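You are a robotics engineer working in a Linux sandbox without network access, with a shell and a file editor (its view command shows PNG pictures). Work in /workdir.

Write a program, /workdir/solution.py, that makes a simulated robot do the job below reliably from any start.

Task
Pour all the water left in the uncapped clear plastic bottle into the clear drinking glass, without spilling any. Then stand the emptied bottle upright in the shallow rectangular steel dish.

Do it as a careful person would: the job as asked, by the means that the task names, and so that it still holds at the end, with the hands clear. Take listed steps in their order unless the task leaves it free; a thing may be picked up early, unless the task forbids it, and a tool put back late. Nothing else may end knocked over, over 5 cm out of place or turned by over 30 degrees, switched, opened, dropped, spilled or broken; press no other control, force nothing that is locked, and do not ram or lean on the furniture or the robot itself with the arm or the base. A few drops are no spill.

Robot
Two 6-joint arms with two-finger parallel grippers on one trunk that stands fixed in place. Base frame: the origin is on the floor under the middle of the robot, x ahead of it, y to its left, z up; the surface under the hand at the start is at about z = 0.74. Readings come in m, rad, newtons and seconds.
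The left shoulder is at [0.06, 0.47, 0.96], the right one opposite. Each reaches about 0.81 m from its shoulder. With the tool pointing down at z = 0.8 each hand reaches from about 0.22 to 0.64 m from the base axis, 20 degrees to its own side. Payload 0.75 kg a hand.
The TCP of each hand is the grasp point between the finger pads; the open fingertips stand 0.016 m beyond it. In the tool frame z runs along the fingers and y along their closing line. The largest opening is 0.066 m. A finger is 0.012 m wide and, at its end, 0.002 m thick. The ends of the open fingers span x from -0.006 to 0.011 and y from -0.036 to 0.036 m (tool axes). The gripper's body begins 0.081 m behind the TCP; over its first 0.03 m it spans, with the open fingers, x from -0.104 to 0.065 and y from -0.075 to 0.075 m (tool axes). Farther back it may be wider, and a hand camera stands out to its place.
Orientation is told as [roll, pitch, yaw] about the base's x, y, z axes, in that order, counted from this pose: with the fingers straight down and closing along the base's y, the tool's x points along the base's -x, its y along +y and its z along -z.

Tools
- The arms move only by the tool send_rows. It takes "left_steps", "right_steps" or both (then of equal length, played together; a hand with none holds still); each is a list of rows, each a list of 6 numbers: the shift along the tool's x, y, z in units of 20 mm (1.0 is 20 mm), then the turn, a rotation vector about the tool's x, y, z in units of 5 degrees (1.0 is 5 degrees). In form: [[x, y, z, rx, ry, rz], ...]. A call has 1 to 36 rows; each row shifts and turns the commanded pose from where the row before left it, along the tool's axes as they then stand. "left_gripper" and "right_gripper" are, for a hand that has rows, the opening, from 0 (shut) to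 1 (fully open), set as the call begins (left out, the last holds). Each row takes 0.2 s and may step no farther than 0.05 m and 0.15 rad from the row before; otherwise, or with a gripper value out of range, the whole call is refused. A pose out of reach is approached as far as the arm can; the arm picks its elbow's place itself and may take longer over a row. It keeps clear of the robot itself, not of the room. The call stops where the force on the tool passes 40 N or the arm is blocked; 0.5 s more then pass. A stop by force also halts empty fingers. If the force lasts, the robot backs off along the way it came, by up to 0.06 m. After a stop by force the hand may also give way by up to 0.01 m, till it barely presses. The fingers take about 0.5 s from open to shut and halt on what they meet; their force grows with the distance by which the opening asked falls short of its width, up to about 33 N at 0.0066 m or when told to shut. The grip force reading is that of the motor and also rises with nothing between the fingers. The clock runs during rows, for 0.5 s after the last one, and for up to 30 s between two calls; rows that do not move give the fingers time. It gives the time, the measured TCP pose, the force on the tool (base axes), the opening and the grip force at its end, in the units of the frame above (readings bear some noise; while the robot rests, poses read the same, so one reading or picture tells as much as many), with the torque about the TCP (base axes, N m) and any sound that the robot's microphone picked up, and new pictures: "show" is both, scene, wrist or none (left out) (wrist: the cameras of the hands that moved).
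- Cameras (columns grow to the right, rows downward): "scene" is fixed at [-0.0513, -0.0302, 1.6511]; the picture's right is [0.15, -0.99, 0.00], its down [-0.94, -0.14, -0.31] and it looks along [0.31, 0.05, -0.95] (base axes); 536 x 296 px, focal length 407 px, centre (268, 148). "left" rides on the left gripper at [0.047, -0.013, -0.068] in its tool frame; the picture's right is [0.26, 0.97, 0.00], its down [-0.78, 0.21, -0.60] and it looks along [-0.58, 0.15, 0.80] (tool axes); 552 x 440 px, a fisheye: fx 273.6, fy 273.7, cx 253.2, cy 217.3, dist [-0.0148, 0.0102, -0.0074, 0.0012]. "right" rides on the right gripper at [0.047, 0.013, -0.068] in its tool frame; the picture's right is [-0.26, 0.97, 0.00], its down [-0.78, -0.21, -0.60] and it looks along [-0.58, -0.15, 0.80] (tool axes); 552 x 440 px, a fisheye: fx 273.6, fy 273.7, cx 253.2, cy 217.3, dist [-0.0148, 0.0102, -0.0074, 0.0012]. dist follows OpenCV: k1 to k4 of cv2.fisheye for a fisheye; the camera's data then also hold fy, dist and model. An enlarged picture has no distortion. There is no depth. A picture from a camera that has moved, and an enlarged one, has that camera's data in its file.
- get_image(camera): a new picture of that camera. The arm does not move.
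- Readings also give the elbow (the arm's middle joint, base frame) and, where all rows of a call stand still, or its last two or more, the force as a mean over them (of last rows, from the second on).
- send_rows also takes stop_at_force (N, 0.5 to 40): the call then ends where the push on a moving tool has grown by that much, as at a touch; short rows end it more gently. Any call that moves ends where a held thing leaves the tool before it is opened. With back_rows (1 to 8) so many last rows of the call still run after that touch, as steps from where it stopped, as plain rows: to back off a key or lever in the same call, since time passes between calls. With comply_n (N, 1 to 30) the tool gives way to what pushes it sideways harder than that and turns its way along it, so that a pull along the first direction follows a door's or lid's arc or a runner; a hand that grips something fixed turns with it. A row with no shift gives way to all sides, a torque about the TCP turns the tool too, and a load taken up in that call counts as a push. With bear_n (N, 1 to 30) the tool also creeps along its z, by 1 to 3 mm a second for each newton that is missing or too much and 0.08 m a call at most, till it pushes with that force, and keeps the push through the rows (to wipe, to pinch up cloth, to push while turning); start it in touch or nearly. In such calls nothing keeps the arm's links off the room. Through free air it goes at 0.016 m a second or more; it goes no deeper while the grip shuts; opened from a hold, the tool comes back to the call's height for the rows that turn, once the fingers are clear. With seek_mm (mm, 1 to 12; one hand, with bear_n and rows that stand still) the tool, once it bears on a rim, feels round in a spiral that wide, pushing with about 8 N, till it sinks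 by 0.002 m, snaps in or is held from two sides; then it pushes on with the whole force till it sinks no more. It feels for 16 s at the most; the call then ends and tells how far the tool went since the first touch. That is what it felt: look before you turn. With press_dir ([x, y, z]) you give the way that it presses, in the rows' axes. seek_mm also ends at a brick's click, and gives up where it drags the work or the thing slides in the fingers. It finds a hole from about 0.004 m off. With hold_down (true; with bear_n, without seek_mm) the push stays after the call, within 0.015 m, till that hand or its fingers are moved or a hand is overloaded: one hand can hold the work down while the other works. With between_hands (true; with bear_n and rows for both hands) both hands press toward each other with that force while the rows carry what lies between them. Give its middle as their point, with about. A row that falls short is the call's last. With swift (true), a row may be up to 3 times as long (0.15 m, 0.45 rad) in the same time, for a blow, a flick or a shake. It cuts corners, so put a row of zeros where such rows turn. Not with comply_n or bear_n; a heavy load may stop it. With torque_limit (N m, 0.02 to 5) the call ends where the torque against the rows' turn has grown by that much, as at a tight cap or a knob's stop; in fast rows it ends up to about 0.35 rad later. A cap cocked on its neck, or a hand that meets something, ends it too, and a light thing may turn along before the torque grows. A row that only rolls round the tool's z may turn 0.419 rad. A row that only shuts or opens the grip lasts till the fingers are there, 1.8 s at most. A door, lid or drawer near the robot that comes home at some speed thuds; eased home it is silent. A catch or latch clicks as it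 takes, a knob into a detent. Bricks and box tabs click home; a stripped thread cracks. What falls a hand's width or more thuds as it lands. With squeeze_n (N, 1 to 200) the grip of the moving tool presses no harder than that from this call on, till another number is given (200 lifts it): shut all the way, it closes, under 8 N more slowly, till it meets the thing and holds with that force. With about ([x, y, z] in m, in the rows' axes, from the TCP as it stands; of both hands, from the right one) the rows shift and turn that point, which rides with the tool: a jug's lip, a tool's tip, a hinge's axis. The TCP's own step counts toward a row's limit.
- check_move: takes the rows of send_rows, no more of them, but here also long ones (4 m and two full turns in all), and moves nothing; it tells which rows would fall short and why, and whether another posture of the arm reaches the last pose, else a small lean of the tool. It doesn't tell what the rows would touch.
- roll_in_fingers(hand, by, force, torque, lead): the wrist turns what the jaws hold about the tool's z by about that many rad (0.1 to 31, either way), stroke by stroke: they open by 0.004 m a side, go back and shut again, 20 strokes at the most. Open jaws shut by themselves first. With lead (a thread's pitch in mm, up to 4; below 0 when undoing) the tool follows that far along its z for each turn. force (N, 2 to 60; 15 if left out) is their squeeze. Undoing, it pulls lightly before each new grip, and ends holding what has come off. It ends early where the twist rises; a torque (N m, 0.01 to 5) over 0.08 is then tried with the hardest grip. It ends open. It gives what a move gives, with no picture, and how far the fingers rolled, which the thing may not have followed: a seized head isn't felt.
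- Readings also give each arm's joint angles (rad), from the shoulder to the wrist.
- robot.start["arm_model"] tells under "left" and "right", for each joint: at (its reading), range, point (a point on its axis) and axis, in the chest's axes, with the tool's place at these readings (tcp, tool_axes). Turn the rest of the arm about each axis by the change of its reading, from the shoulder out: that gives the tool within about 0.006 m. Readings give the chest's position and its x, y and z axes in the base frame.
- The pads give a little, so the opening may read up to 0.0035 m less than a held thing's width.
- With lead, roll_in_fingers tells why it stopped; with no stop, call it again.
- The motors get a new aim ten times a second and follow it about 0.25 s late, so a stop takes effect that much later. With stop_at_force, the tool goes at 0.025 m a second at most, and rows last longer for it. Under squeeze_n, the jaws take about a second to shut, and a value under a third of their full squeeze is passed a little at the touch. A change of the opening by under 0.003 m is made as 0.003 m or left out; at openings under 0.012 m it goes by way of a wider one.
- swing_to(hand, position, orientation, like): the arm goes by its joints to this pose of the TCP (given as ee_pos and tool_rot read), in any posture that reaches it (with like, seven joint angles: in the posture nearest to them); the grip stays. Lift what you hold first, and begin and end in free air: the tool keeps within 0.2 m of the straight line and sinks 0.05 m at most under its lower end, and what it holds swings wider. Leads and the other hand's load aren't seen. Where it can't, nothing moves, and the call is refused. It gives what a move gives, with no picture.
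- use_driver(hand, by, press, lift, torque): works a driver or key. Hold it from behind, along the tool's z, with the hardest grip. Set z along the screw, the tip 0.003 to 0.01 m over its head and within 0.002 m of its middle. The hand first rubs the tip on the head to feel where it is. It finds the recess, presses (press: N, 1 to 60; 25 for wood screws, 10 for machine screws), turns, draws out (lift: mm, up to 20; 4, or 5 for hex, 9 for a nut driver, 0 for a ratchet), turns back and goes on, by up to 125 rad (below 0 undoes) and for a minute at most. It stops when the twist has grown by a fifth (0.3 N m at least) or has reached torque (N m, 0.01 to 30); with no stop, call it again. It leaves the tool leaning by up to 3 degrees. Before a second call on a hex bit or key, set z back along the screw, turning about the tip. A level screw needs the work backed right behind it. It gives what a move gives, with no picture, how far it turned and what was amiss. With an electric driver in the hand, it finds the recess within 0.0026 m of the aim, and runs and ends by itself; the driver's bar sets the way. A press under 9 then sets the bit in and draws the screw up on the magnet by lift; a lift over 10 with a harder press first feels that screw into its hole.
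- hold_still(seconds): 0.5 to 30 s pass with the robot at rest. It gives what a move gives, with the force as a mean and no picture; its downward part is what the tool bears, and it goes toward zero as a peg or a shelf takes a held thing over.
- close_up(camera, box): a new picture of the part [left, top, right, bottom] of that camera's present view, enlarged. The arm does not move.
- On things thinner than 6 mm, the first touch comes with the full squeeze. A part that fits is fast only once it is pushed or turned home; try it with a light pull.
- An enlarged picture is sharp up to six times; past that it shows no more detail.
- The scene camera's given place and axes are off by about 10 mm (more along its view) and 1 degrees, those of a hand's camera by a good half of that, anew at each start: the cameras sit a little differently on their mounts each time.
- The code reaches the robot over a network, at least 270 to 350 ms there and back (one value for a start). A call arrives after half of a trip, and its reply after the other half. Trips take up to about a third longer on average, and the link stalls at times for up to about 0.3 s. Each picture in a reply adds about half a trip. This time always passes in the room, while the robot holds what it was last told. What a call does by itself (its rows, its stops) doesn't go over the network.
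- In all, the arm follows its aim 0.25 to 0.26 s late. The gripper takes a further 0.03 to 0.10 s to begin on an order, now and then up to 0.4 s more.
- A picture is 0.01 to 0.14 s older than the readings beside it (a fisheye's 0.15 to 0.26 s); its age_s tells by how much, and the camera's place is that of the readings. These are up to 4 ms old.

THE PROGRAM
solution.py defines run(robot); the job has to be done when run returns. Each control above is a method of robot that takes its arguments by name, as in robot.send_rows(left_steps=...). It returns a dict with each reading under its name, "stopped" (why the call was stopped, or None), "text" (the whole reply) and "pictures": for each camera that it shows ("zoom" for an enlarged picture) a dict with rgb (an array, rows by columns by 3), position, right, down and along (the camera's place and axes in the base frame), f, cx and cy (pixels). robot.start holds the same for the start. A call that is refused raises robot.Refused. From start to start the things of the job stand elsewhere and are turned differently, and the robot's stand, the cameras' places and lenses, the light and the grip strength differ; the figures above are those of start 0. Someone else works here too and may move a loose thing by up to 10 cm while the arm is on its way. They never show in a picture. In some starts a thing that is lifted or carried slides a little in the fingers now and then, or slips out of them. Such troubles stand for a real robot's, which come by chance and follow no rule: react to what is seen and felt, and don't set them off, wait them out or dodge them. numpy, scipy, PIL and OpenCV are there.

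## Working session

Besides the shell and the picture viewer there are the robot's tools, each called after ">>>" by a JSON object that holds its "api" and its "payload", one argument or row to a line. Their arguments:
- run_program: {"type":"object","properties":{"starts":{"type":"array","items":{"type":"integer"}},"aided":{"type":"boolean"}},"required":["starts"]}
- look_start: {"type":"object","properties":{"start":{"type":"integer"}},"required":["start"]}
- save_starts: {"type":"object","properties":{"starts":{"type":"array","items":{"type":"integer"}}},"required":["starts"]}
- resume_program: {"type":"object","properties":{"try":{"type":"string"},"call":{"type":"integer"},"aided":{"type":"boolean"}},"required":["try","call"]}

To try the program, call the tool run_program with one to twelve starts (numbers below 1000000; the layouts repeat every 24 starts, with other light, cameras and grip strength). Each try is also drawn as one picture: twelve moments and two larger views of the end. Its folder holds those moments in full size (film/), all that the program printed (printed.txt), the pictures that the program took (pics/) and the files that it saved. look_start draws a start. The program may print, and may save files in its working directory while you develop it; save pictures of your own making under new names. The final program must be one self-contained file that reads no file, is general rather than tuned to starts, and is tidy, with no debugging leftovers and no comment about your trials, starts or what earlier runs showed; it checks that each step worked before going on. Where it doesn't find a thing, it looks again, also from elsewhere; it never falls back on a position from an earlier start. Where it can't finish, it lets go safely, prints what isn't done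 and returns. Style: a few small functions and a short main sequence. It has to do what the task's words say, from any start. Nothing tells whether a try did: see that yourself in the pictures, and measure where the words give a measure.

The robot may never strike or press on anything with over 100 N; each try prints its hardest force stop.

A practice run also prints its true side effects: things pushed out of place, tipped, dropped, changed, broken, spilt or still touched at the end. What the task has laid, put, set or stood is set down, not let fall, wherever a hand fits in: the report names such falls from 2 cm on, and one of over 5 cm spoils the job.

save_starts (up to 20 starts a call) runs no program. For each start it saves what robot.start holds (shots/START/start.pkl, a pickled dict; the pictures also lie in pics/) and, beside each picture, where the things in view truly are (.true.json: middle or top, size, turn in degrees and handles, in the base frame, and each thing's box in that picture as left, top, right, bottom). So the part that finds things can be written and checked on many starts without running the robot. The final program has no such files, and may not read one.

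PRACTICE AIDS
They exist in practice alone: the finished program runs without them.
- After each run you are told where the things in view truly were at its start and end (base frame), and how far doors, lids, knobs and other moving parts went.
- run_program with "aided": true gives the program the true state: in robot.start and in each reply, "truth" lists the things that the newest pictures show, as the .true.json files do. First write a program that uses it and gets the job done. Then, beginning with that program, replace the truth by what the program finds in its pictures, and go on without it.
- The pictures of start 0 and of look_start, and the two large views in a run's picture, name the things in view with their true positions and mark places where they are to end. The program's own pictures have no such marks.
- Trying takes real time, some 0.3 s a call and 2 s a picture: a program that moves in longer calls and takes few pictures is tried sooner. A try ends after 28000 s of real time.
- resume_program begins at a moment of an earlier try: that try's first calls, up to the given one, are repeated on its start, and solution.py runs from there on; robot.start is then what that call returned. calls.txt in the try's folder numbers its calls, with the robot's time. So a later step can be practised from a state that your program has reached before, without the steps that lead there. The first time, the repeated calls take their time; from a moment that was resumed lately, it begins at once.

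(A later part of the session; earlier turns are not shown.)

```bash
cd /workdir/dev/v1; ls -la . ..; cat build.sh; cat a_base.py b_arm.py
```

```text
.:
total 1636
drwxr-xr-x 2 agent agent    4096 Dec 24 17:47 .
drwxr-xr-x 7 agent agent    4096 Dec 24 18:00 ..
-rw-r--r-- 1 agent agent    3804 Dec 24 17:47 a_base.py
-rw-r--r-- 1 agent agent    8106 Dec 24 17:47 b_arm.py
-rwxr-xr-x 1 agent agent     318 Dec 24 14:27 build.sh
-rw-r--r-- 1 agent agent    9457 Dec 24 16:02 c_vision.py
-rw-r--r-- 1 agent agent   14942 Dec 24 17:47 d_steps.py
-rw-r--r-- 1 agent agent    2521 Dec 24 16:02 ev.py
-rw-r--r-- 1 agent agent    2431 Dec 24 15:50 ev2.py
-rw-r--r-- 1 agent agent   36309 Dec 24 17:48 final.py
-rw-r--r-- 1 agent agent     855 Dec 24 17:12 mouth.py
-rw-r--r-- 1 agent agent    1122 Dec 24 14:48 plan2.py
-rw-r--r-- 1 agent agent     538 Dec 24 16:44 plan3.py
-rw-r--r-- 1 agent agent    1391 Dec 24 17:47 plan4.py
-rw-r--r-- 1 agent agent     986 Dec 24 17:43 plan5.py
-rw-r--r-- 1 agent agent     660 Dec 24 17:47 plan6.py
-rw-r--r-- 1 agent agent    1888 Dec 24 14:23 plan_test.py
-rw-r--r-- 1 agent agent 1407562 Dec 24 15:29 prof.pkl
-rw-r--r-- 1 agent agent    2355 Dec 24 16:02 rep.py
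-rw-r--r-- 1 agent agent     899 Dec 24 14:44 show.py
-rw-r--r-- 1 agent agent     626 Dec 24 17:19 slides.py
-rw-r--r-- 1 agent agent     779 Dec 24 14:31 t1.py
-rw-r--r-- 1 agent agent    1369 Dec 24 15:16 t10.py
-rw-r--r-- 1 agent agent    1738 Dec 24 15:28 t11.py
-rw-r--r-- 1 agent agent    1352 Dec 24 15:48 t12.py
-rw-r--r-- 1 agent agent    1148 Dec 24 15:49 t13.py
-rw-r--r-- 1 agent agent     799 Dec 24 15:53 t14.py
-rw-r--r-- 1 agent agent     604 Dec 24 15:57 t15.py
-rw-r--r-- 1 agent agent     929 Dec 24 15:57 t16.py
-rw-r--r-- 1 agent agent   23664 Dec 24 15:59 t17.pkl
-rw-r--r-- 1 agent agent    1536 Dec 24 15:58 t17.py
-rw-r--r-- 1 agent agent     752 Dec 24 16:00 t18.py
-rw-r--r-- 1 agent agent    1006 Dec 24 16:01 t19.py
-rw-r--r-- 1 agent agent     643 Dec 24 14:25 t2.py
-rw-r--r-- 1 agent agent     795 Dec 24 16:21 t20.py
-rw-r--r-- 1 agent agent     325 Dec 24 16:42 t21.py
-rw-r--r-- 1 agent agent    1192 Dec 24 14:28 t3.py
-rw-r--r-- 1 agent agent    1321 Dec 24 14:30 t4.py
-rw-r--r-- 1 agent agent     638 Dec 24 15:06 t5.py
-rw-r--r-- 1 agent agent     650 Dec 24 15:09 t6.py
-rw-r--r-- 1 agent agent     731 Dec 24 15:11 t7.py
-rw-r--r-- 1 agent agent    1373 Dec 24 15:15 t8.py
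-rw-r--r-- 1 agent agent     727 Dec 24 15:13 t9.py
-rw-r--r-- 1 agent agent    1364 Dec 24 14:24 vis.py
-rw-r--r-- 1 agent agent     862 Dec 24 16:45 wet.py
-rw-r--r-- 1 agent agent    4443 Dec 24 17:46 z_harness.py

..:
total 10536
drwxr-xr-x 7 agent agent    4096 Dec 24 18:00 .
drwxr-xr-x 7 agent agent    4096 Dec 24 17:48 ..
-rw-r--r-- 1 agent agent     359 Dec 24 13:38 common.py
-rw-r--r-- 1 agent agent    2134 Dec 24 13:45 e1.py
-rw-r--r-- 1 agent agent    4780 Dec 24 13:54 e2.py
-rw-r--r-- 1 agent agent    1484 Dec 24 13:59 e3.py
-rw-r--r-- 1 agent agent    2010 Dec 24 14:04 e4.py
-rw-r--r-- 1 agent agent     773 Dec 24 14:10 fr.py
-rw-r--r-- 1 agent agent    1711 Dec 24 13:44 kin.py
-rw-r--r-- 1 agent agent    4809 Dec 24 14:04 lib.py
-rw-r--r-- 1 agent agent    1221 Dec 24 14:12 look1.py
-rw-r--r-- 1 agent agent 2756600 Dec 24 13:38 m0.png
-rw-r--r-- 1 agent agent 2792653 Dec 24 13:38 m12.png
-rw-r--r-- 1 agent agent 2715997 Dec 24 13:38 m24.png
-rw-r--r-- 1 agent agent     748 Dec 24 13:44 prof.py
-rw-r--r-- 1 agent agent     836 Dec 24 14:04 rel.py
-rw-r--r-- 1 agent agent     879 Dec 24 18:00 right_test.py
-rw-r--r-- 1 agent agent     683 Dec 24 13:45 sheet.py
-rw-r--r-- 1 agent agent   38822 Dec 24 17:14 solution_018.py
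-rw-r--r-- 1 agent agent   40770 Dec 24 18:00 solution_021.py
drwxr-xr-x 2 agent agent    4096 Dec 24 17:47 v1
drwxr-xr-x 2 agent agent    4096 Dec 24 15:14 v1_backup
drwxr-xr-x 2 agent agent    4096 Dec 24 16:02 v1_backup2
drwxr-xr-x 2 agent agent    4096 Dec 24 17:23 v1_backup3
drwxr-xr-x 2 agent agent    4096 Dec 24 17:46 v1_backup4
-rw-r--r-- 1 agent agent 2346480 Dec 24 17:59 w.png
#!/bin/bash
cd /workdir/dev/v1
cat a_base.py b_arm.py c_vision.py d_steps.py > /workdir/dev/v1/final.py
if [ "$1" = final ]; then cp final.py /workdir/solution.py; else (cat final.py z_harness.py; echo "USE_TRUTH = $1") > /workdir/solution.py; fi
python -m py_compile /workdir/solution.py; rm -rf /workdir/__pycache__
"""Pour the bottle's water into the glass, then stand the bottle in the dish.

One hand holds the bottle from the side, just under its neck, and pours by
rolling the wrist. The other hand is the eye: its camera measures the bottle
against the glass or the dish, which cancels the errors of the arms' readings.
"""
from collections import namedtuple
from contextlib import suppress
from itertools import product

import cv2
import numpy as np
from scipy.spatial.transform import Rotation

UP = np.array([0.0, 0.0, 1.0])
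FINGERS_DOWN = np.diag([-1.0, 1.0, -1.0])
TABLE = 0.74
STAND_EDGE = 0.19       # the robot's own stand ends before this x
STAND_TOP = 0.83
HOUSING = np.array([-0.1, 0.0, -0.1])       # the gripper's most outlying part, in tool axes
MOUTH = 0.213           # heights above the bottle's foot: of its mouth, and of the grip
GRIP = 0.163
GRIP_WIDTH = 0.045      # of the bottle's taper at the grip
NECK = 0.205
NECK_WIDTH = 0.021
LIFT = 0.04             # of the bottle's foot over the table while it is carried
CARRY = 1.08            # grip height at which the foot clears the glass
SLANT = np.radians(10)  # dip of the fingers that keeps the gripper's body higher than the glass
EMPTY_TILT = 129        # degrees of tilt by which the bottle has drained
POUR_STAGES = (68, 4), (78, 1.5), (87, 1), (118, 1.5), (134, 1.5)     # tilt, and degrees a row
LEVEL_POSTURE = [0.9, 0.3, 2.1, 0.0, -0.8, 0.0]
LOOK_POSTURE = [0.9, 0.2, 1.3, 0.0, 1.2, 0.0]
PARK_POSTURE = np.array([0.1, -0.2, 1.7, 0.0, 0.5, 0.0])

Pose = namedtuple("Pose", "p R")


class Failed(Exception):
    """A step could not be done."""


# ---------------------------------------------------------------- geometry

def unit(vector):
    return vector / np.linalg.norm(vector, axis=-1, keepdims=True)


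def turn(vector):
    """Rotation matrix of a rotation vector."""
    return cv2.Rodrigues(np.asarray(vector, float))[0]


def turn_of(matrix):
    return Rotation.from_matrix(matrix).as_rotvec()


def turn_between(a, b):
    """The least rotation that takes the unit vector a to b."""
    return turn(np.cross(a, b) / np.sinc(np.arccos(np.clip(a @ b, -1, 1)) / np.pi))


def tilt_of(axis):
    """Degrees between the axis and the vertical."""
    return np.degrees(np.arccos(np.clip(axis[2], -1, 1)))


def at_height(point, z):
    return np.array([point[0], point[1], z])


def apart(a, b):
    """Distance between two places, seen from above."""
    return np.linalg.norm((a - b)[:2])


def line(start, end, step):
    """Poses on the straight way from start to end, at most step (m) apart."""
    shift, twist = end.p - start.p, turn_of(end.R @ start.R.T)
    count = int(max(np.linalg.norm(shift), 0.25 * np.linalg.norm(twist)) / step) + 1
    return [Pose(start.p + shift * k, turn(twist * k) @ start.R)
            for k in np.linspace(0, 1, count + 1)[1:]]


def level(heading):
    """Tool axes that hold the bottle upright, with the camera underneath."""
    return turn(UP * heading) @ turn([0, np.pi / 2 + SLANT, 0])


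def levelled(R):
    """The level tool axes with the same heading as R."""
    return level(np.arctan2(R[1, 2], R[0, 2]))


def camera_axes(picture):
    return np.column_stack([picture[key] for key in ("right", "down", "along")])


def project(picture, points):
    """Pixels of base-frame points, as complex numbers column + i * row."""
    local = (points - picture["position"]) @ camera_axes(picture)
    across = local[..., 0] + 1j * local[..., 1]
    if "dist" in picture:
        angle = np.arctan2(abs(across), local[..., 2])
        bend = np.polyval([*picture["dist"][::-1], 1.0], angle ** 2)
        across *= angle * bend / (abs(across) + 1e-9)
    else:
        across /= np.maximum(local[..., 2], 1e-3)
    return picture["f"] * across + complex(picture["cx"], picture["cy"])


# ---------------------------------------------------------------- the arms

class Arm:
    """One arm, moved along joint paths with its friction lag made up for."""

    def __init__(self, robot, side):
        self.robot, self.side = robot, side
        self.inward = -1 if side == "left" else 1
        model, chest = robot.start["arm_model"][side], robot.start["chest position"]
        moving = np.ptp(model["range"], axis=1) > 0
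        self.zero, self.limits, self.axes, self.points = (
            np.array(model[key])[moving] for key in ("at", "range", "axis", "point"))
        self.points += chest
        self.tool = Pose(np.add(model["tcp"], chest),
                         turn(turn_of(np.transpose(model["tool_axes"]))))
        self.moving = moving
        self.lag = np.zeros((2, 6))
        self.rising = np.zeros(6, int)
        self.read(robot.start)
        self.sent = Pose(self.p, self.R)
        self.picked_at = None
        picture = robot.start["pictures"][side]
        self.mount = Pose(self.R.T @ (picture["position"] - self.p),
                          turn(turn_of(self.R.T @ camera_axes(picture))))

    def read(self, reply):
        self.p = np.array(reply[self.side + "_ee_pos"])
        angles = reply[self.side + "_tool_rot"]
        self.R = Rotation.from_euler("xyz", angles).as_matrix() @ FINGERS_DOWN
        self.q = np.array(reply[self.side + "_joint angles"])[self.moving]
        self.width = reply[self.side + "_width"]

    def forward(self, q):
        """The tool's pose at the joint angles q, and each joint's point and axis."""
        R, shift, joints = np.eye(3), np.zeros(3), []
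        for angle, point, axis in zip(q - self.zero, self.points, self.axes):
            joints.append((R @ point + shift, R @ axis))
            step = turn(unit(axis) * angle)
            shift, R = shift + R @ (point - step @ point), R @ step
        return Pose(R @ self.tool.p + shift, R @ self.tool.R), np.array(joints)

    def solve(self, pose, q):
        """Joint angles near q that reach the pose, or None."""
        for _ in range(40):
            now, joints = self.forward(q)
            miss = np.r_[pose.p - now.p, 0.2 * turn_of(pose.R @ now.R.T)]
            if np.linalg.norm(miss) < 1e-4:
                return np.array(q)
            points, axes = joints[:, 0], joints[:, 1]
            J = np.hstack([np.cross(axes, now.p - points), 0.2 * axes])
            step = J @ np.linalg.solve(J.T @ J + 1e-5 * np.eye(6), miss)
            q = np.clip(q + step * min(1, 0.4 / abs(step).max()), *self.limits.T)
        return None

    def joints_for(self, pose, q):
        q = self.solve(pose, q)
        if q is None:
            raise Failed(f"the {self.side} arm can't reach a place that it needs")
        return q

    def ease(self, poses, q):
        """How far (rad) the poses keep from joint limits, singularities and the stand."""
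        least = 0.4
        for pose in poses:
            q = self.solve(pose, q)
            if q is None:
                return -1.0
            wrist = self.forward(q)[1][4, 0]
            x, _, z = pose.p + pose.R @ HOUSING
            least = min(least, 2 * abs(q - self.limits.T).min(), abs(q[4]),
                        5 * (np.linalg.norm((wrist - self.points[0])[:2]) - 0.17),
                        5 * max(x - STAND_EDGE + 0.04, z - STAND_TOP - 0.01))
        return least

    def swing(self, q):
        """Go to the joint angles q through free air; by way of parking if the wrist bends over."""
        if q[4] * self.q[4] < 0 and q is not PARK_POSTURE:
            self.park()
        like = np.zeros(len(self.moving))
        like[self.moving] = q
        rising = (q > self.q).astype(int)
        pose = self.forward(q + self.lag[rising, range(6)])[0]
        angles = Rotation.from_matrix(pose.R @ FINGERS_DOWN).as_euler("xyz")
        self.read(self.robot.swing_to(hand=self.side, position=pose.p.tolist(),
                                      orientation=angles.tolist(), like=like.tolist()))
        self.sent, self.rising = pose, rising
        self.learn_lag()

    def park(self):
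        if abs(self.q - PARK_POSTURE).max() > 0.1:
            with suppress(self.robot.Refused):
                self.swing(PARK_POSTURE)

    def learn_lag(self):
        sent, reached = self.solve(self.sent, self.q), self.solve(Pose(self.p, self.R), self.q)
        if sent is not None and reached is not None and abs(self.q[4]) > 0.2:
            self.lag[self.rising, range(6)] = np.clip(sent - reached, -0.06, 0.06)

    def send(self, poses, **options):
        """Command the poses, one a row. False if the robot stopped on the way."""
        rows = []
        for pose in poses:
            row = np.r_[self.sent.R.T @ (pose.p - self.sent.p) / 0.02,
                        turn_of(self.sent.R.T @ pose.R) / np.radians(5)]
            parts = int(max(np.linalg.norm(row[:3]) / 2.4, np.linalg.norm(row[3:]) / 1.6)) + 1
            for k in range(parts):
                back = turn(-row[3:] * np.radians(5) * k / parts)
                rows.append((np.r_[back @ row[:3], row[3:]] / parts).tolist())
            self.sent = pose
        for first in range(0, len(rows), 36):
            reply = self.robot.send_rows(**{self.side + "_steps": rows[first:first + 36]}, **options)
            self.read(reply)
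            if reply["stopped"]:
                self.sent = Pose(self.p, self.R)
                if "left the tool" not in reply["stopped"]:
                    raise Failed(f"the {self.side} arm was stopped: {reply['stopped']}")
                return False
        return True

    def lead(self, poses):
        """The poses to command: each joint is led by its lag in the way that it turns."""
        last = q = self.joints_for(Pose(self.p, self.R), self.q)
        for pose in poses + poses[-1:]:
            q = self.joints_for(pose, q)
            moved = abs(q - last) > 0.004
            self.rising = np.where(moved, q > last, self.rising)
            last = np.where(moved, q, last)
            yield self.forward(q + self.lag[self.rising, range(6)])[0]

    def follow(self, poses):
        """Pass through the poses and make sure of the last. False if the load slips on the way."""
        for path in (poses, poses[-1:]):
            if not self.send(list(self.lead(path))):
                return False
            self.learn_lag()
            miss = np.linalg.norm(self.p - poses[-1].p)
            if miss < 0.006:
                break
        if miss > 0.025:
            raise Failed(f"the {self.side} arm did not get where it was sent")
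        return True

    def move(self, p, R, step=0.02):
        """Go straight to a pose, by at most step (m) a row."""
        self.follow(line(Pose(self.p, self.R), Pose(p, R), step))

    def fingers(self, opening):
        self.send(list(self.lead([Pose(self.p, self.R)] * 3)), **{self.side + "_gripper": opening})

    def aim(self, point, bearing, elevation, distance):
        """The tool pose that shows the point in the part of the picture the fingers leave free."""
        sight = turn(UP * bearing) @ [np.cos(elevation), 0.0, -np.sin(elevation)]
        right = unit(np.cross(UP, sight))
        view = np.column_stack([right, np.cross(sight, right), sight])
        R = view @ turn([-np.radians(27), 0, 0]) @ self.mount.R.T
        return Pose(point - distance * sight - R @ self.mount.p, R)

    def zoom(self, points):
        """An enlarged picture of what lies round the points."""
        lens, axes = self.robot.start["pictures"][self.side], self.R @ self.mount.R
        pixels = project({**lens, "position": self.p + self.R @ self.mount.p,
                          **dict(zip(("right", "down", "along"), axes.T))}, points)
        corners = np.column_stack([pixels.real, pixels.imag])
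        size = np.array(lens["rgb"].shape[1::-1])
        low = np.clip(corners.min(axis=0) - 12, 0, size - 41)
        high = np.clip(corners.max(axis=0) + 12, low + 40, size - 1)
        box = [int(value) for value in (*low, *high)]
        return self.robot.close_up(camera=self.side, box=box)["pictures"]["zoom"]
```

```bash
cd /workdir/dev/v1; cat c_vision.py
```

```text
# ---------------------------------------------------------------- seeing

GREY, YELLOW, GREEN = range(3)
Thing = namedtuple("Thing", "name height round outline blur least_match turns")


def curve(colour, points, weight):
    """Rows of (start, end, colour, weight), one for each piece of an edge."""
    count = len(points) - 1
    return np.c_[points[:-1], points[1:], np.full((count, 2), [colour, weight / count])]


def circle(colour, radius, z, weight, span=np.pi):
    angles = np.linspace(-span, span, int(20 * span))
    points = np.c_[radius * np.cos(angles), radius * np.sin(angles), np.full(len(angles), z)]
    return curve(colour, points, weight)


def rectangle(length, width, z, weight):
    corners = np.array([[1, 1], [-1, 1], [-1, -1], [1, -1], [1, 1]]) * [length / 2, width / 2]
    return np.vstack([curve(GREY, np.linspace([*a, z], [*b, z], 22), weight / 4)
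                      for a, b in zip(corners, corners[1:])])


def flanks(low, high, weight):
    """The two sides of a round body, seen from its x axis, between two (radius, z)."""
    return np.vstack([curve(GREY, np.linspace([0.002, side * low[0], low[1]],
                                              [0.002, side * high[0], high[1]], 16), weight / 2)
                      for side in (-1, 1)])


# Origins: the grip on the bottle's axis, the middle of the glass's rim, the dish's floor.
BOTTLE = Thing("bottle", GRIP, round=True, blur=0.0005, least_match=0.38,
               turns=[[lean, 0, 0] for lean in (-0.16, -0.08, 0, 0.08, 0.16)],
               outline=np.vstack([circle(YELLOW, 0.0148, 0.2 - GRIP, 0.28),
                                  circle(GREY, 0.032, 0.1113 - GRIP, 0.28),
                                  circle(GREEN, 0.032, 0.1115 - GRIP, 0.12, span=1.4),
                                  circle(GREEN, 0.032, 0.063 - GRIP, 0.14, span=1.4),
                                  flanks((0.0318, 0.064 - GRIP), (0.0318, 0.112 - GRIP), 0.18)]))
GLASS = Thing("glass", 0.092, round=True, blur=0.001, least_match=0.52, turns=[[0, 0, 0]],
              outline=np.vstack([circle(GREY, 0.039, -0.0015, 0.85),
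                                 flanks((0.037, -0.05), (0.0395, -0.005), 0.15)]))
DISH = Thing("dish", 0.002, round=False, blur=0.0013, least_match=0.5,
             turns=[[0, 0, yaw] for yaw in np.radians(range(0, 180, 10))],
             outline=np.vstack([rectangle(0.117, 0.0875, 0.0165, 0.85),
                                rectangle(0.12, 0.09, -0.003, 0.15)]))
THINGS = BOTTLE, GLASS, DISH


def edge_map(layer, faint):
    """How surely each pixel lies on an edge, with twice the edge's direction as phase."""
    down, right = np.gradient(layer)
    along = down - 1j * right
    return along ** 2 / (abs(along) ** 2 + faint ** 2)


def edge_maps(picture):
    """Maps of the sharp edges in grey, of yellow, and of the edges of green."""
    image = cv2.GaussianBlur(picture["rgb"].astype(np.float32), (0, 0), 0.7) + 12
    red, green, blue = np.moveaxis(np.log(image), 2, 0)
    tint = np.minimum(red, green) - blue - abs(red - green)
    leaf = green - np.maximum(red, blue)
    return np.array([edge_map(green - cv2.GaussianBlur(green, (0, 0), 2), 0.015),
                     np.clip((tint - np.median(tint) - 0.15) / 0.3, 0, 1),
                     edge_map(np.maximum(leaf - np.median(leaf), 0.05), 0.03)], np.complex64)


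def soften(picture, maps, place, blur):
    """The maps blurred by as many pixels as the length blur (m) takes up at the place."""
    pixels = max(blur * picture["f"] / np.linalg.norm(place - picture["position"]), 0.7)
    pairs = maps.view(np.float32).reshape(*maps.shape, 2)
    soft = np.array([cv2.GaussianBlur(pair, (0, 0), pixels) for pair in pairs])
    return soft.view(np.complex64)[..., 0]


def match(picture, maps, outline, places, turns):
    """The share of the outline that lies on like edges, for each of the poses."""
    starts, ends = (project(picture, places[:, None] + outline[:, k:k + 3] @ turns.swapaxes(1, 2))
                    for k in (0, 3))
    colours, weights = outline[:, 6].astype(int), outline[:, 7]
    middle = (starts + ends) / 2
    rows, columns = np.rint(middle.imag).astype(int), np.rint(middle.real).astype(int)
    inside = (rows >= 0) & (rows < maps.shape[1]) & (columns >= 0) & (columns < maps.shape[2])
    edges = maps[colours, rows * inside, columns * inside] * inside
    way = np.exp(-2j * np.angle(ends - starts) * (colours != YELLOW))
    return (edges * way).real @ weights / weights.sum()


def facing(picture, places, axis):
    """Axes for things at these places: z along the axis and x toward the camera."""
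    side = unit(np.cross(axis, picture["position"] - places))
    return np.stack([np.cross(side, axis), side, np.broadcast_to(axis, side.shape)], axis=-1)


def fit(picture, maps, thing, guess, shift, lean):
    """The thing's best pose within about shift (m) and lean (rad) of the guess, and its match.

    Clouds of trial poses, begun at several ranges, contract on ever sharper maps.
    """
    random = np.random.default_rng(0)
    R = facing(picture, guess.p, guess.R[:, 2]) if thing.round else guess.R
    pivot = thing.outline[:, :3].mean(axis=0)
    centre = guess.p + R @ pivot
    sight = centre - picture["position"]
    spread = np.diag([shift] * 3 + [lean, lean, 0 if thing.round else lean]) ** 2
    spread[:3, :3] += np.outer(sight, sight) * 0.02 ** 2
    cost = 0.003 / np.repeat([0.06 * np.linalg.norm(sight), lean], 3) ** 2
    clouds = [(np.r_[sight * nearer, 0, 0, 0], spread) for nearer in np.linspace(-0.08, 0.08, 5)]
    for blur in np.geomspace(shift / 2 + thing.blur, thing.blur, 4):
        soft, shares = soften(picture, maps, centre, blur), []
        for k, (mean, spread) in enumerate(clouds):
            for _ in range(5):
                tries = random.multivariate_normal(mean, spread, 150, check_valid="ignore")
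                turns = R @ Rotation.from_rotvec(tries[:, 3:]).as_matrix()
                places = centre + tries[:, :3] - turns @ pivot
                matches = match(picture, soft, thing.outline, places, turns) - tries ** 2 @ cost
                best = tries[np.argsort(-matches)[:20]]
                spread = 0.3 * spread + 0.7 * (best - mean).T @ (best - mean) / len(best)
                mean = best.mean(axis=0)
            clouds[k] = mean, spread
            shares.append(matches.max())
    mean = clouds[np.argmax(shares)][0]
    R = R @ turn(mean[3:])
    return Pose(centre + mean[:3] - R @ pivot, R), max(shares)


def search(picture, maps, thing, guess, reach):
    """The likeliest poses of the thing within reach (m) of the guess, from a coarse grid."""
    sight = guess.p - picture["position"]
    distance, view = np.linalg.norm(sight), facing(picture, guess.p + UP, unit(sight))
    span = 1.5 * reach + 0.03
    steps = [np.arange(-span, span, distance * share) for share in (0.011, 0.011, 0.07)]
    offsets = np.stack(np.meshgrid(*steps), axis=-1).reshape(-1, 3) @ view.T
    places = guess.p + offsets[(abs(offsets) < [reach, reach, 0.04]).all(axis=1)]
    rays, axes = unit(places - picture["position"]), facing(picture, places, guess.R[:, 2])
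    soft = soften(picture, maps, guess.p, 0.006 * distance)
    turns = [turn(vector) for vector in thing.turns]
    parts = np.array_split(np.arange(len(places)), len(places) // 1000 + 1)
    matches = np.hstack([[match(picture, soft, thing.outline[::3], places[part], axes[part] @ R)
                          for R in turns] for part in parts])
    for _ in range(4):
        j, k = np.unravel_index(np.argmax(matches), matches.shape)
        yield Pose(places[k], axes[k] @ turns[j])
        matches[:, np.linalg.norm(rays - rays[k], axis=1) < 0.035] = -1


def surround(thing, pose, margin):
    """Points that enclose the thing with a margin (m), of at most 0.04 m up and down."""
    points = pose.p + thing.outline[:, :3] @ pose.R.T
    steps = np.diag([margin, margin, min(margin, 0.04)])
    return np.vstack([points + step for step in (*steps, *-steps)])


def shows(picture, thing, pose):
    """Whether the picture bears out each colour of the thing's outline at this pose."""
    maps, colours = soften(picture, edge_maps(picture), pose.p, thing.blur), thing.outline[:, 6]
    return all(match(picture, maps, thing.outline[colours == colour], pose.p[None], pose.R[None])[0]
               > thing.least_match / 2 for colour in set(colours))


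def spot(eye, thing, guess, reach):
    """The thing's pose within reach (m) of the guess, from where the eye is now, or None."""
    picture = eye.zoom(surround(thing, guess, reach))
    maps = edge_maps(picture)
    fits = [fit(picture, maps, thing, pose, 0.004, 0.06)
            for pose in search(picture, maps, thing, guess, reach)]
    for pose, share in sorted(fits, key=lambda found: -found[1])[:2]:
        if share > 0.6 * thing.least_match:
            close = eye.zoom(surround(thing, pose, 0.01))
            pose, share = fit(close, edge_maps(close), thing, pose, 0.002, 0.04)
            near = (abs(pose.p - guess.p) < [reach + 0.03, reach + 0.03, 0.07]).all()
            aligned = tilt_of(guess.R.T @ pose.R[:, 2]) < 25
            if near and aligned and share > thing.least_match and shows(close, thing, pose):
                return pose
    return None


def still_there(eye, thing, pose):
    """Whether the thing is where the eye, unmoved since, has seen it."""
    return shows(eye.zoom(surround(thing, pose, 0.01)), thing, pose)
```

```bash
cd /workdir/dev/v1; cat d_steps.py
```

```text
# ---------------------------------------------------------------- looking

def hang(hand):
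    """How high above its foot the fingers hold the bottle, as their opening tells."""
    return np.interp(hand.width, (NECK_WIDTH, GRIP_WIDTH), (NECK, GRIP))


def roll_of(hand):
    """Degrees by which the hand tilts the bottle, going by its readings."""
    return tilt_of(hand.R @ level(0)[2])


def standing(thing, place):
    return Pose(at_height(place, TABLE + thing.height), np.eye(3))


def watch(eye, point, skip=0):
    """Take the eye to where it sees the point from aside and above; skip asks for another view."""
    views = []
    for elevation, bearing in product((44, 38, 32, 26), (90, 70, 110, 50)):
        view = eye.aim(point, eye.inward * np.radians(bearing), np.radians(elevation),
                       0.44 + 0.004 * (44 - elevation))
        if view.p[0] > STAND_EDGE + 0.05 and eye.ease([view], LOOK_POSTURE) > 0.1:
            views.append(view)
    for view in views[skip:] + views[:skip]:
        try:
            eye.swing(eye.joints_for(view, LOOK_POSTURE))
            return True
        except eye.robot.Refused:
            continue
    return False


def find(eye, thing, places, height, skip=0):
    """Look for a thing round the place where it was, from several sides if need be."""
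    for other, shift in product(range(3), (0.0, -0.08, 0.08)):
        middle = at_height(places[thing.name], height) + [0, eye.inward * shift, 0]
        pose = watch(eye, middle, skip + other) and spot(eye, thing, standing(thing, middle), 0.13)
        if pose:
            places[thing.name] = pose.p
            return pose
    raise Failed(f"the {thing.name} was not found again")


def survey(arms, places):
    """Scan the table with both hands' cameras, and note the things' places by name."""
    for (skip, x), eye in product(enumerate((0.36, 0.46, 0.28)), arms):
        for arm in arms:
            arm.park()
        for y in (0.3, 0.14, -0.02):
            middle = np.array([x, -eye.inward * y, 0.82])
            missing = [thing for thing in THINGS if thing.name not in places]
            for thing in missing if missing and watch(eye, middle, skip) else []:
                pose = spot(eye, thing, standing(thing, middle), 0.14)
                if pose:
                    places[thing.name] = pose.p
        if len(places) == len(THINGS):
            eye.park()
            return
    raise Failed(f"of the bottle, the glass and the dish, only {sorted(places)} could be found")


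def measure(hand, eye, target):
    """See the held bottle against the pose of a standing thing.

    Returns that thing's place in terms of the hand's readings and the
    bottle's true axis, or None if the bottle is not seen.
    """
    R, slid = hand.R @ level(0).T, hang(hand) - GRIP
    bottle = spot(eye, BOTTLE, Pose(hand.p - slid * R[:, 2], R), 0.07)
    if bottle is None:
        return None
    axis, to_level = bottle.R[:, 2], turn_between(target.R[:, 2], UP)
    return hand.p - to_level @ (bottle.p + slid * axis - target.p), to_level @ axis


# ---------------------------------------------------------------- planning

def behind(place, R, distance):
    """The pose with the axes R that lies so far behind the place."""
    return Pose(place - distance * np.cross(R[:, 1], UP), R)


def peering(place, R, distance):
    """A pose behind the grip from which the hand's own camera sees the whole bottle."""
    return behind(place + 0.02 * UP, R @ turn([0, 0.26, 0]), distance)


def pour_pose(hand, rim, R, tilt, droop=0.0):
    """The hand's pose from which the bottle, tilted so far (degrees), pours into the glass.

    The mouth stays short of the rim's middle, as the stream arcs forward, and
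    as low as the bottle's foot, the lower finger and the gripper's housing allow.
    """
    cos, sin, out = np.cos(np.radians(tilt)), np.sin(np.radians(tilt)), -hand.inward * R[:, 1]
    height = np.interp(cos, (-0.34, 0, 1), (0.04, 0.064, 0.33))
    mouth = rim + (0.022 + 0.012 * cos) * out + height * UP
    grip = mouth - (MOUTH - hang(hand)) * (cos * UP - sin * out)
    R = turn(np.cross(out, UP) * np.radians(tilt + droop)) @ R
    x, _, z = grip + R @ HOUSING
    clear = grip[2] + max(0, min(STAND_TOP + 0.025 - z, 3 * (STAND_EDGE + 0.025 - x)))
    return Pose(at_height(grip, min(clear, CARRY)), R)


def key_poses(hand, thing, place, R):
    """Poses that the hand passes, in order, in its work at the thing with the level axes R."""
    high, low = at_height(place, CARRY), at_height(place, TABLE + hang(hand))
    if thing is BOTTLE:
        return [behind(high, R, 0.13), peering(low, R, 0.13), peering(low, R, 0.07),
                Pose(low, R), Pose(high, R)]
    if thing is GLASS:
        return [pour_pose(hand, standing(GLASS, place).p, R, tilt) for tilt in (0, 50, 90, 120, 145)]
    return [Pose(low + 0.08 * UP, R), Pose(low, R), behind(low, R, 0.06), behind(high, R, 0.06)]


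def plan(hand, thing, places):
    """The level tool axes that suit the work at the thing best, and the arm's ease with them."""
    place = places[thing.name]
    x, y = (place - hand.points[0])[:2]
    headings = np.arctan2(y, x) + hand.inward * np.radians(range(0, 91, 10))
    options = [level(heading) for heading in headings]
    eases = [hand.ease(key_poses(hand, thing, place, R), LEVEL_POSTURE) for R in options]
    # The eye sees the pour best when the fingers point across, toward its side.
    askew = np.maximum(1.3 - hand.inward * headings, 0) * (thing is GLASS)
    best = np.argmax(eases - 0.2 * askew - 0.003 * np.arange(len(options)))
    return options[best], eases[best]


def roles(arms, places):
    """The arms as (hand, eye): the hand is the one that reaches more of the job with ease."""
    def merit(arm):
        pick, tip, put = (plan(arm, thing, places)[1] for thing in THINGS)
        return min(pick, tip, 0.1), min(pick, tip, put)
    return sorted(arms, key=merit, reverse=True)


# ---------------------------------------------------------------- handling

def holding(hand):
    return 0.012 < hand.width < 0.062


def firm(hand):
    """Whether the fingers still sit on the bottle's taper and not up on its neck."""
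    return 0.033 < hand.width < 0.056


def close_in(hand, place, R):
    """Bring the open fingers round the bottle, guided by the hand's own camera."""
    bottle = standing(BOTTLE, place)
    for distance, reach in ((0.13, 0.07), (0.07, 0.02)):
        hand.move(*peering(bottle.p, R, distance))
        bottle = spot(hand, BOTTLE, bottle, reach)
        if bottle is None:
            return False
    R = turn_between(UP, bottle.R[:, 2]) @ R
    hand.move(*behind(bottle.p, R, 0.05))
    hand.move(*behind(bottle.p, R, -0.004), 0.01)
    return True


def clasp(hand):
    """Shut the fingers at the height where the taper has the right width."""
    place, R = hand.p, hand.R
    hand.fingers(0)
    for _ in range(2):
        if not holding(hand) or abs(hand.width - GRIP_WIDTH) < 0.004:
            break
        place = place + UP * np.clip((hand.width - GRIP_WIDTH) / 0.62, -0.016, 0.016)
        hand.fingers(1)
        hand.move(place, R, 0.005)
        hand.fingers(0)
    return firm(hand)


def touch_down(hand):
    """Lower the bottle in small steps until the hand no longer follows."""
    start = Pose(hand.p, hand.R)
    for z in np.arange(hand.p[2] - 0.006, TABLE + GRIP - 0.06, -0.006):
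        before = hand.p[2]
        if holding(hand):
            hand.send(list(hand.lead([Pose(at_height(start.p, z), start.R)])))
        if hand.p[2] > max(z + 0.007, before - 0.003):
            return


def let_go(hand):
    """Open, draw back and rise."""
    place, R = hand.p, hand.R
    hand.fingers(1)
    hand.move(*behind(place + 0.05 * UP, R, 0.06), 0.01)
    hand.move(at_height(hand.p, CARRY), levelled(R))


def pick_up(hand, eye, places):
    """Take the bottle and lift it off the table; grip anew if it slides."""
    for _ in range(16):
        bottle = find(eye, BOTTLE, places, 0.85)
        R = plan(hand, BOTTLE, places)[0]
        hand.swing(hand.joints_for(behind(at_height(bottle.p, CARRY), R, 0.13), LEVEL_POSTURE))
        hand.fingers(1)
        if not still_there(eye, BOTTLE, bottle):
            continue
        if close_in(hand, bottle.p, R) and clasp(hand):
            hand.picked_at = Pose(hand.p, hand.R)
            hand.move(hand.p + LIFT * UP, hand.R, 0.012)
            if firm(hand):
                return
            put_back(hand, eye, places)
        else:
            let_go(hand)
    raise Failed("the bottle could not be held")


def way_to(hand, goal, glass, berth):
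    """Poses that take the bottle to the goal: high within berth (m) of the glass, else low.

    They pass the place that it was taken from, if that is on the way, as the
    table is known to be clear there.
    """
    now = Pose(hand.p, hand.R)
    by = hand.picked_at if apart(hand.picked_at.p, goal.p) < apart(now.p, goal.p) else now
    heights = CARRY, TABLE + LIFT + hang(hand)
    way = [Pose(at_height(p, np.interp(apart(p, glass), (berth, berth + 0.08), heights)), R)
           for p, R in line(now, by, 0.015) + line(by, goal, 0.015)]
    return line(now, way[0], 0.012) + way + line(way[-1], goal, 0.012)


def carry(hand, eye, goal, places, berth=0.18):
    """Carry the bottle to the goal pose, with the eye out of the way. False if it is lost."""
    eye.park()
    for _ in range(3):
        if not holding(hand) or hand.follow(way_to(hand, goal, places["glass"], berth)):
            break
    places["bottle"] = hand.p
    return holding(hand)


def put_back(hand, eye, places):
    """Stand the bottle where it was taken from."""
    place, R = hand.picked_at
    if apart(hand.p, place) > 0.02:
        carry(hand, eye, Pose(at_height(place, TABLE + 0.025 + hang(hand)), R), places)
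    touch_down(hand)
    let_go(hand)


def bring_over(hand, eye, thing, places, attempt):
    """Carry the bottle to above the thing. Returns its pose, or None if they have not met."""
    place = places[thing.name]
    goal = key_poses(hand, thing, place, plan(hand, thing, places)[0])[0]
    berth, look_at = (0.18, 0.9) if thing is GLASS else (0.08, 0.85)
    if not carry(hand, eye, goal, places, berth):
        let_go(hand)
        return None
    pose = find(eye, thing, places, look_at, attempt % 3)
    return pose if apart(pose.p, place) < 0.06 else None


# ---------------------------------------------------------------- the job

def tip(hand, rim, R, droop, goal, rate):
    """Bring the bottle over the glass to the tilt goal (degrees), by rate degrees a row."""
    tilt = roll_of(hand) - droop
    hand.move(*pour_pose(hand, rim, R, tilt, droop), 0.01)
    angles = np.linspace(tilt, goal, int(abs(goal - tilt) / rate) + 2)
    hand.follow([pour_pose(hand, rim, R, angle, droop) for angle in angles])


def tip_out(hand, eye, glass):
    """Tilt the bottle stage by stage, aiming anew at each, and right it. True if it is emptied."""
    R, rim, sight = levelled(hand.R), standing(GLASS, glass.p).p, unit(glass.p - eye.p)
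    stage, droop, ranges = 0, 0.0, []
    try:
        for _ in range(len(POUR_STAGES) + 5):
            tip(hand, rim, R, droop, *POUR_STAGES[stage])
            if not (holding(hand) and still_there(eye, GLASS, glass)):
                return False
            aimed_at, roll, seen = rim, roll_of(hand), measure(hand, eye, glass)
            if seen:
                ranges.append(seen[0] @ sight)      # what one picture tells least well
                rim = seen[0] + (np.mean(ranges) - ranges[-1]) * sight
                droop = np.clip(roll - tilt_of(seen[1]), -10, 15)
            elif stage == 0:
                return False
            if roll - droop > EMPTY_TILT:
                hand.robot.hold_still(seconds=2)
                return True
            if roll - droop > 92 or np.linalg.norm(rim - aimed_at) < 0.01:
                stage = min(stage + 1, len(POUR_STAGES) - 1)
        return False
    finally:
        tip(hand, rim, R, droop, 0, 4)


def pour(hand, eye, places):
    for attempt in range(8):
        if not holding(hand):
            pick_up(hand, eye, places)
        glass = bring_over(hand, eye, GLASS, places, attempt)
        if holding(hand) and not firm(hand) and attempt < 3:
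            put_back(hand, eye, places)
        elif glass and tip_out(hand, eye, glass):
            return
    raise Failed("the bottle could not be kept over the glass")


def stands_in(eye, dish):
    """Whether the eye sees the bottle upright on the floor of the dish."""
    bottle = spot(eye, BOTTLE, standing(BOTTLE, dish.p), 0.04)
    if not (bottle and still_there(eye, DISH, dish)):
        return False
    foot = dish.R.T @ (bottle.p - GRIP * bottle.R[:, 2] - dish.p)
    return tilt_of(dish.R.T @ bottle.R[:, 2]) < 6 and (abs(foot) < [0.03, 0.016, 0.012]).all()


def lower_into(hand, eye, dish):
    """Steer the bottle upright over the middle of the dish and set it on the floor."""
    floor, R = standing(DISH, dish.p).p, hand.R
    for gap in (0.07, 0.035, 0.035, 0.035, 0.035):
        hand.move(floor + (hang(hand) + gap) * UP, R, 0.012)
        seen = holding(hand) and still_there(eye, DISH, dish) and measure(hand, eye, dish)
        if not seen:
            return False
        floor, axis = seen
        R = turn_between(axis, UP) @ hand.R
        if gap < 0.05 and apart(hand.p - hang(hand) * axis, floor) < 0.004 and tilt_of(axis) < 3:
            break
    hand.move(floor + (hang(hand) + 0.01) * UP, R, 0.006)
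    touch_down(hand)
    return stands_in(eye, dish)


def stand_in_dish(hand, eye, places):
    for attempt in range(6):
        if plan(hand, DISH, places)[1] < min(0.12, plan(eye, DISH, places)[1]):
            if holding(hand):
                put_back(hand, eye, places)
            hand, eye = eye, hand
        if not holding(hand):
            pick_up(hand, eye, places)
        dish = bring_over(hand, eye, DISH, places, attempt)
        if dish and (lower_into(hand, eye, dish) or not holding(hand)):
            let_go(hand)
            if stands_in(eye, dish):
                return
    raise Failed("the bottle could not be stood in the dish")


def give_up(arms, places):
    """Stand the bottle back on the table if a hand still holds it."""
    for hand, eye in (arms, arms[::-1]):
        if holding(hand):
            with suppress(Failed, hand.robot.Refused):
                put_back(hand, eye, places)


def run(robot):
    arms, places = [Arm(robot, "left"), Arm(robot, "right")], {}
    not_done = ["pouring the water into the glass", "standing the bottle in the dish"]
    try:
        survey(arms, places)
        hand, eye = roles(arms, places)
        pour(hand, eye, places)
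        not_done.pop(0)
        stand_in_dish(hand, eye, places)
    except (Failed, robot.Refused) as trouble:
        give_up(arms, places)
        print(f"Not done: {' and '.join(not_done)}, because {trouble}.")
```

```bash
cd /workdir/dev/v1; cat z_harness.py; cat ../rep.py 2>/dev/null || cat rep.py
```

```text
# ================================================================ development harness
import pickle, inspect, traceback, builtins, time
np.set_printoptions(precision=3, suppress=True, linewidth=200)
LOG, CALLS, TRUE, WET = [], [], {}, True
NAMES = {'bottle': 'water bottle', 'glass': 'tumbler', 'dish': 'steel parts dish', "bottle's neck": 'water bottle'}
_out = open('out.txt', 'w')
def note(*a): _out.write(' '.join(str(x) for x in a) + '\n'); _out.flush()
def where():
    names = [f.function for f in inspect.stack(0)[1:][::-1]]
    names = names[len(names) - names[::-1].index('run'):]
    return '/'.join(n for n in names if n not in ('call', 'send', 'follow', 'spot', 'move', 'still_there', '<lambda>', 'entry'))
class Spy:
    def __init__(s, robot): s.r = robot; s.start = robot.start; s.Refused = robot.Refused; s.pics = []; s.keep(robot.start)
    def keep(s, r):
        for t in r.get('truth') or []:
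            if 'centre' in t: TRUE[t['name']] = t
    def __getattr__(s, name):
        def call(**kw):
            r = getattr(s.r, name)(**kw); s.keep(r)
            if name in ('get_image', 'close_up'):
                s.pics.append(list(r['pictures'].values())[0])
            else:
                side = kw.get('hand') or ('left' if 'left_steps' in kw else 'right'); b = TRUE.get('water bottle', {})
                extra = [l for l in r['text'].split('\n') if not l.startswith(('left_', 'right_', 'time', 'chest', 'left joints', 'right joints', 'truth'))]
                note(f"{r['time_s']:6.1f} {side[0]} {where():38s}", np.array(r[side + '_ee_pos']), 'w', r[side + '_width'], r['stopped'] or '', b.get('centre', ''), b.get('tilt', ''), b.get('foot_top_z', [''])[0], extra or '')
            return r
        return call
_spot, _run, _follow = spot, run, Arm.follow
def follow(self, poses):
    ok = _follow(self, poses); e = (self.p - poses[-1].p) * 1000
    CALLS.append(dict(side=self.side, err=e, lag=self.lag.copy(), q=self.q, where=where()))
    if abs(e).max() > 4: note('         err', e.round(), 'lag', self.lag[:, 1])
    return ok
Arm.follow = follow
def true_pose(thing, guess):
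    t = TRUE.get(NAMES[thing.name])
    if not t: return None
    c = np.array(t['centre'])
    if thing is DISH: return Pose(at_height(c, TABLE + 0.002), turn(UP * np.radians(t['yaw'])))
    if thing is GLASS: return Pose(at_height(c, 0.832), np.eye(3))
    axis = guess.R[:, 2]
    if t['tilt'] > 30:
        flat = unit(axis * [1, 1, 0]); a = np.radians(t['tilt']); axis = flat * np.sin(a) + UP * np.cos(a)
    return Pose(c + (GRIP - 0.106) * axis, turn_between(UP, axis))
_fit, FITS = fit, []
def fit(*a):
    r = _fit(*a); FITS.append((tuple(r[0]), r[1])); return r
def entry(eye, thing, guess, reach, got, **more):
    true = true_pose(thing, Pose(*got) if got else guess)
    LOG.append(dict(where=where(), side=eye.side, thing=thing.name, guess=tuple(guess), reach=reach, got=got and tuple(got), true=true and tuple(true), fits=list(FITS),
                    pics=eye.robot.pics, truth={k: TRUE.get(k) for k in set(NAMES.values())}, arms={a.side: (a.p, a.R, a.width) for a in ARMS}, **more))
    return true
def spot(eye, thing, guess, reach, *a):
    eye.robot.pics = []; t0 = time.process_time(); FITS.clear()
    got = _spot(eye, thing, guess, reach, *a); true = entry(eye, thing, guess, reach, got)
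    note(f'   spot {len(LOG) - 1} {where()} {eye.side} {thing.name}', got and got.p, got and got.R[:, 2], 'off', got and true and got.p - true.p, np.array([f[1] for f in FITS]).round(2), f'{time.process_time() - t0:.1f}s')
    return got
_still = still_there
def still_there(eye, thing, pose):
    eye.robot.pics = []; FITS.clear()
    if thing is GLASS and WET: eye.zoom(surround(thing, Pose(pose.p - 0.09 * UP, pose.R), 0.06)[::2])
    got = _still(eye, thing, pose); entry(eye, thing, pose, 0, pose, still=got)
    pic = eye.robot.pics[-1]; share = match(pic, soften(pic, edge_maps(pic), pose.p, 0.001), thing.outline, pose.p[None], pose.R[None])[0]
    note(f'   still {len(LOG) - 1} {where()} {thing.name} {share:.2f}', '' if got else 'NOT THERE')
    return got
ARMS = []
_init = Arm.__init__
def init(self, *a): _init(self, *a); ARMS.append(self)
Arm.__init__ = init
def run(robot):
    try: _run(Spy(robot))
    except Exception: note(traceback.format_exc()); builtins.print(traceback.format_exc()[-150:])
    finally: pickle.dump(LOG, open('log.pkl', 'wb')); pickle.dump(CALLS, open('calls.pkl', 'wb'))
import sys,glob,pickle,re,numpy as np
for r in sorted(glob.glob('/workdir/runs/'+sys.argv[1]+'*'),key=lambda r:int(r.split('start')[-1])):
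    txt=open(r+'/out.txt').read().split('\n'); L=pickle.load(open(r+'/log.pkl','rb'))
    ev=[]; lastw={}; lastpos={}
    for l in txt:
        m=re.match(r'\s*([\d.]+) ([lr]) (\S+)\s+\[(.*?)\] w (\S+) (.*)',l)
        if m:
            t,side,wh,p,w,rest=m.groups(); w=float(w); wh=wh.replace('stand_in_dish','sid')
            if 'stopped' in rest: ev.append(f'{t} STOP {wh} {rest[:70]}')
            if wh.endswith('clasp/fingers') and w<0.06: ev.append(f'{t} {side} clasp {w*1000:.0f}')
            elif 0.01<lastw.get(side,0)<0.06 and w<lastw[side]-0.0015: ev.append(f'{t} slide {lastw[side]*1000:.0f}>{w*1000:.0f} {wh.split("/",1)[-1]}')
            lastw[side]=w
        elif 'NOT THERE' in l or ('None None' in l and 'survey' not in l): ev.append('!!'+l.strip()[:70])
        elif 'Error' in l or 'Traceback' in l: ev.append(l)
    for i,l in enumerate(L):
        for k in ('tumbler','steel parts dish'):
            t=l['truth'].get(k)
            if t:
                if k in lastpos and np.linalg.norm(np.subtract(t['centre'],lastpos[k]))>0.003: ev.append(f'MOVED {k} {lastpos[k]}>{t["centre"]} at {i} {l["where"]}')
                lastpos[k]=t['centre']
        if l['got'] and l['true'] and l['reach'] and np.linalg.norm(l['got'][0]-l['true'][0])>0.07: ev.append(f'FALSE {i} {l["thing"]} {l["where"]} {l["fits"][-1][1]:.2f}')
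    bs=[l['truth']['water bottle']['centre'] for l in L if l['truth'].get('water bottle') and ('survey' in l['where'] or 'pour/pick_up' in l['where'])]
    for u,v in zip(bs,bs[1:]):
        if np.linalg.norm(np.subtract(u,v))>0.015: ev.append(f'MOVED bottle {u}>{v}')
    b=L[-1]['truth']['water bottle']; d=L[-1]['truth']['steel parts dish']
    mins={k:min([l['fits'][-1][1] for l in L if l['thing']==k and l['got'] and l['reach']] or [0]) for k in ('bottle','glass','dish')}
    n68=sum('tip_out/measure' in l['where'] for l in L); nlow=sum('lower_into/measure' in l['where'] for l in L); ns=sum('survey' in l['where'] for l in L)
    print(r.split('/')[-1],'end',(np.subtract(b['centre'],d['centre'])*1000).round(),b['tilt'],'min',[round(float(v),2) for v in mins.values()],'n',ns,n68,nlow,open(r+'/printed.txt').read().strip()[-150:])
    print('     ','; '.join(ev))
```

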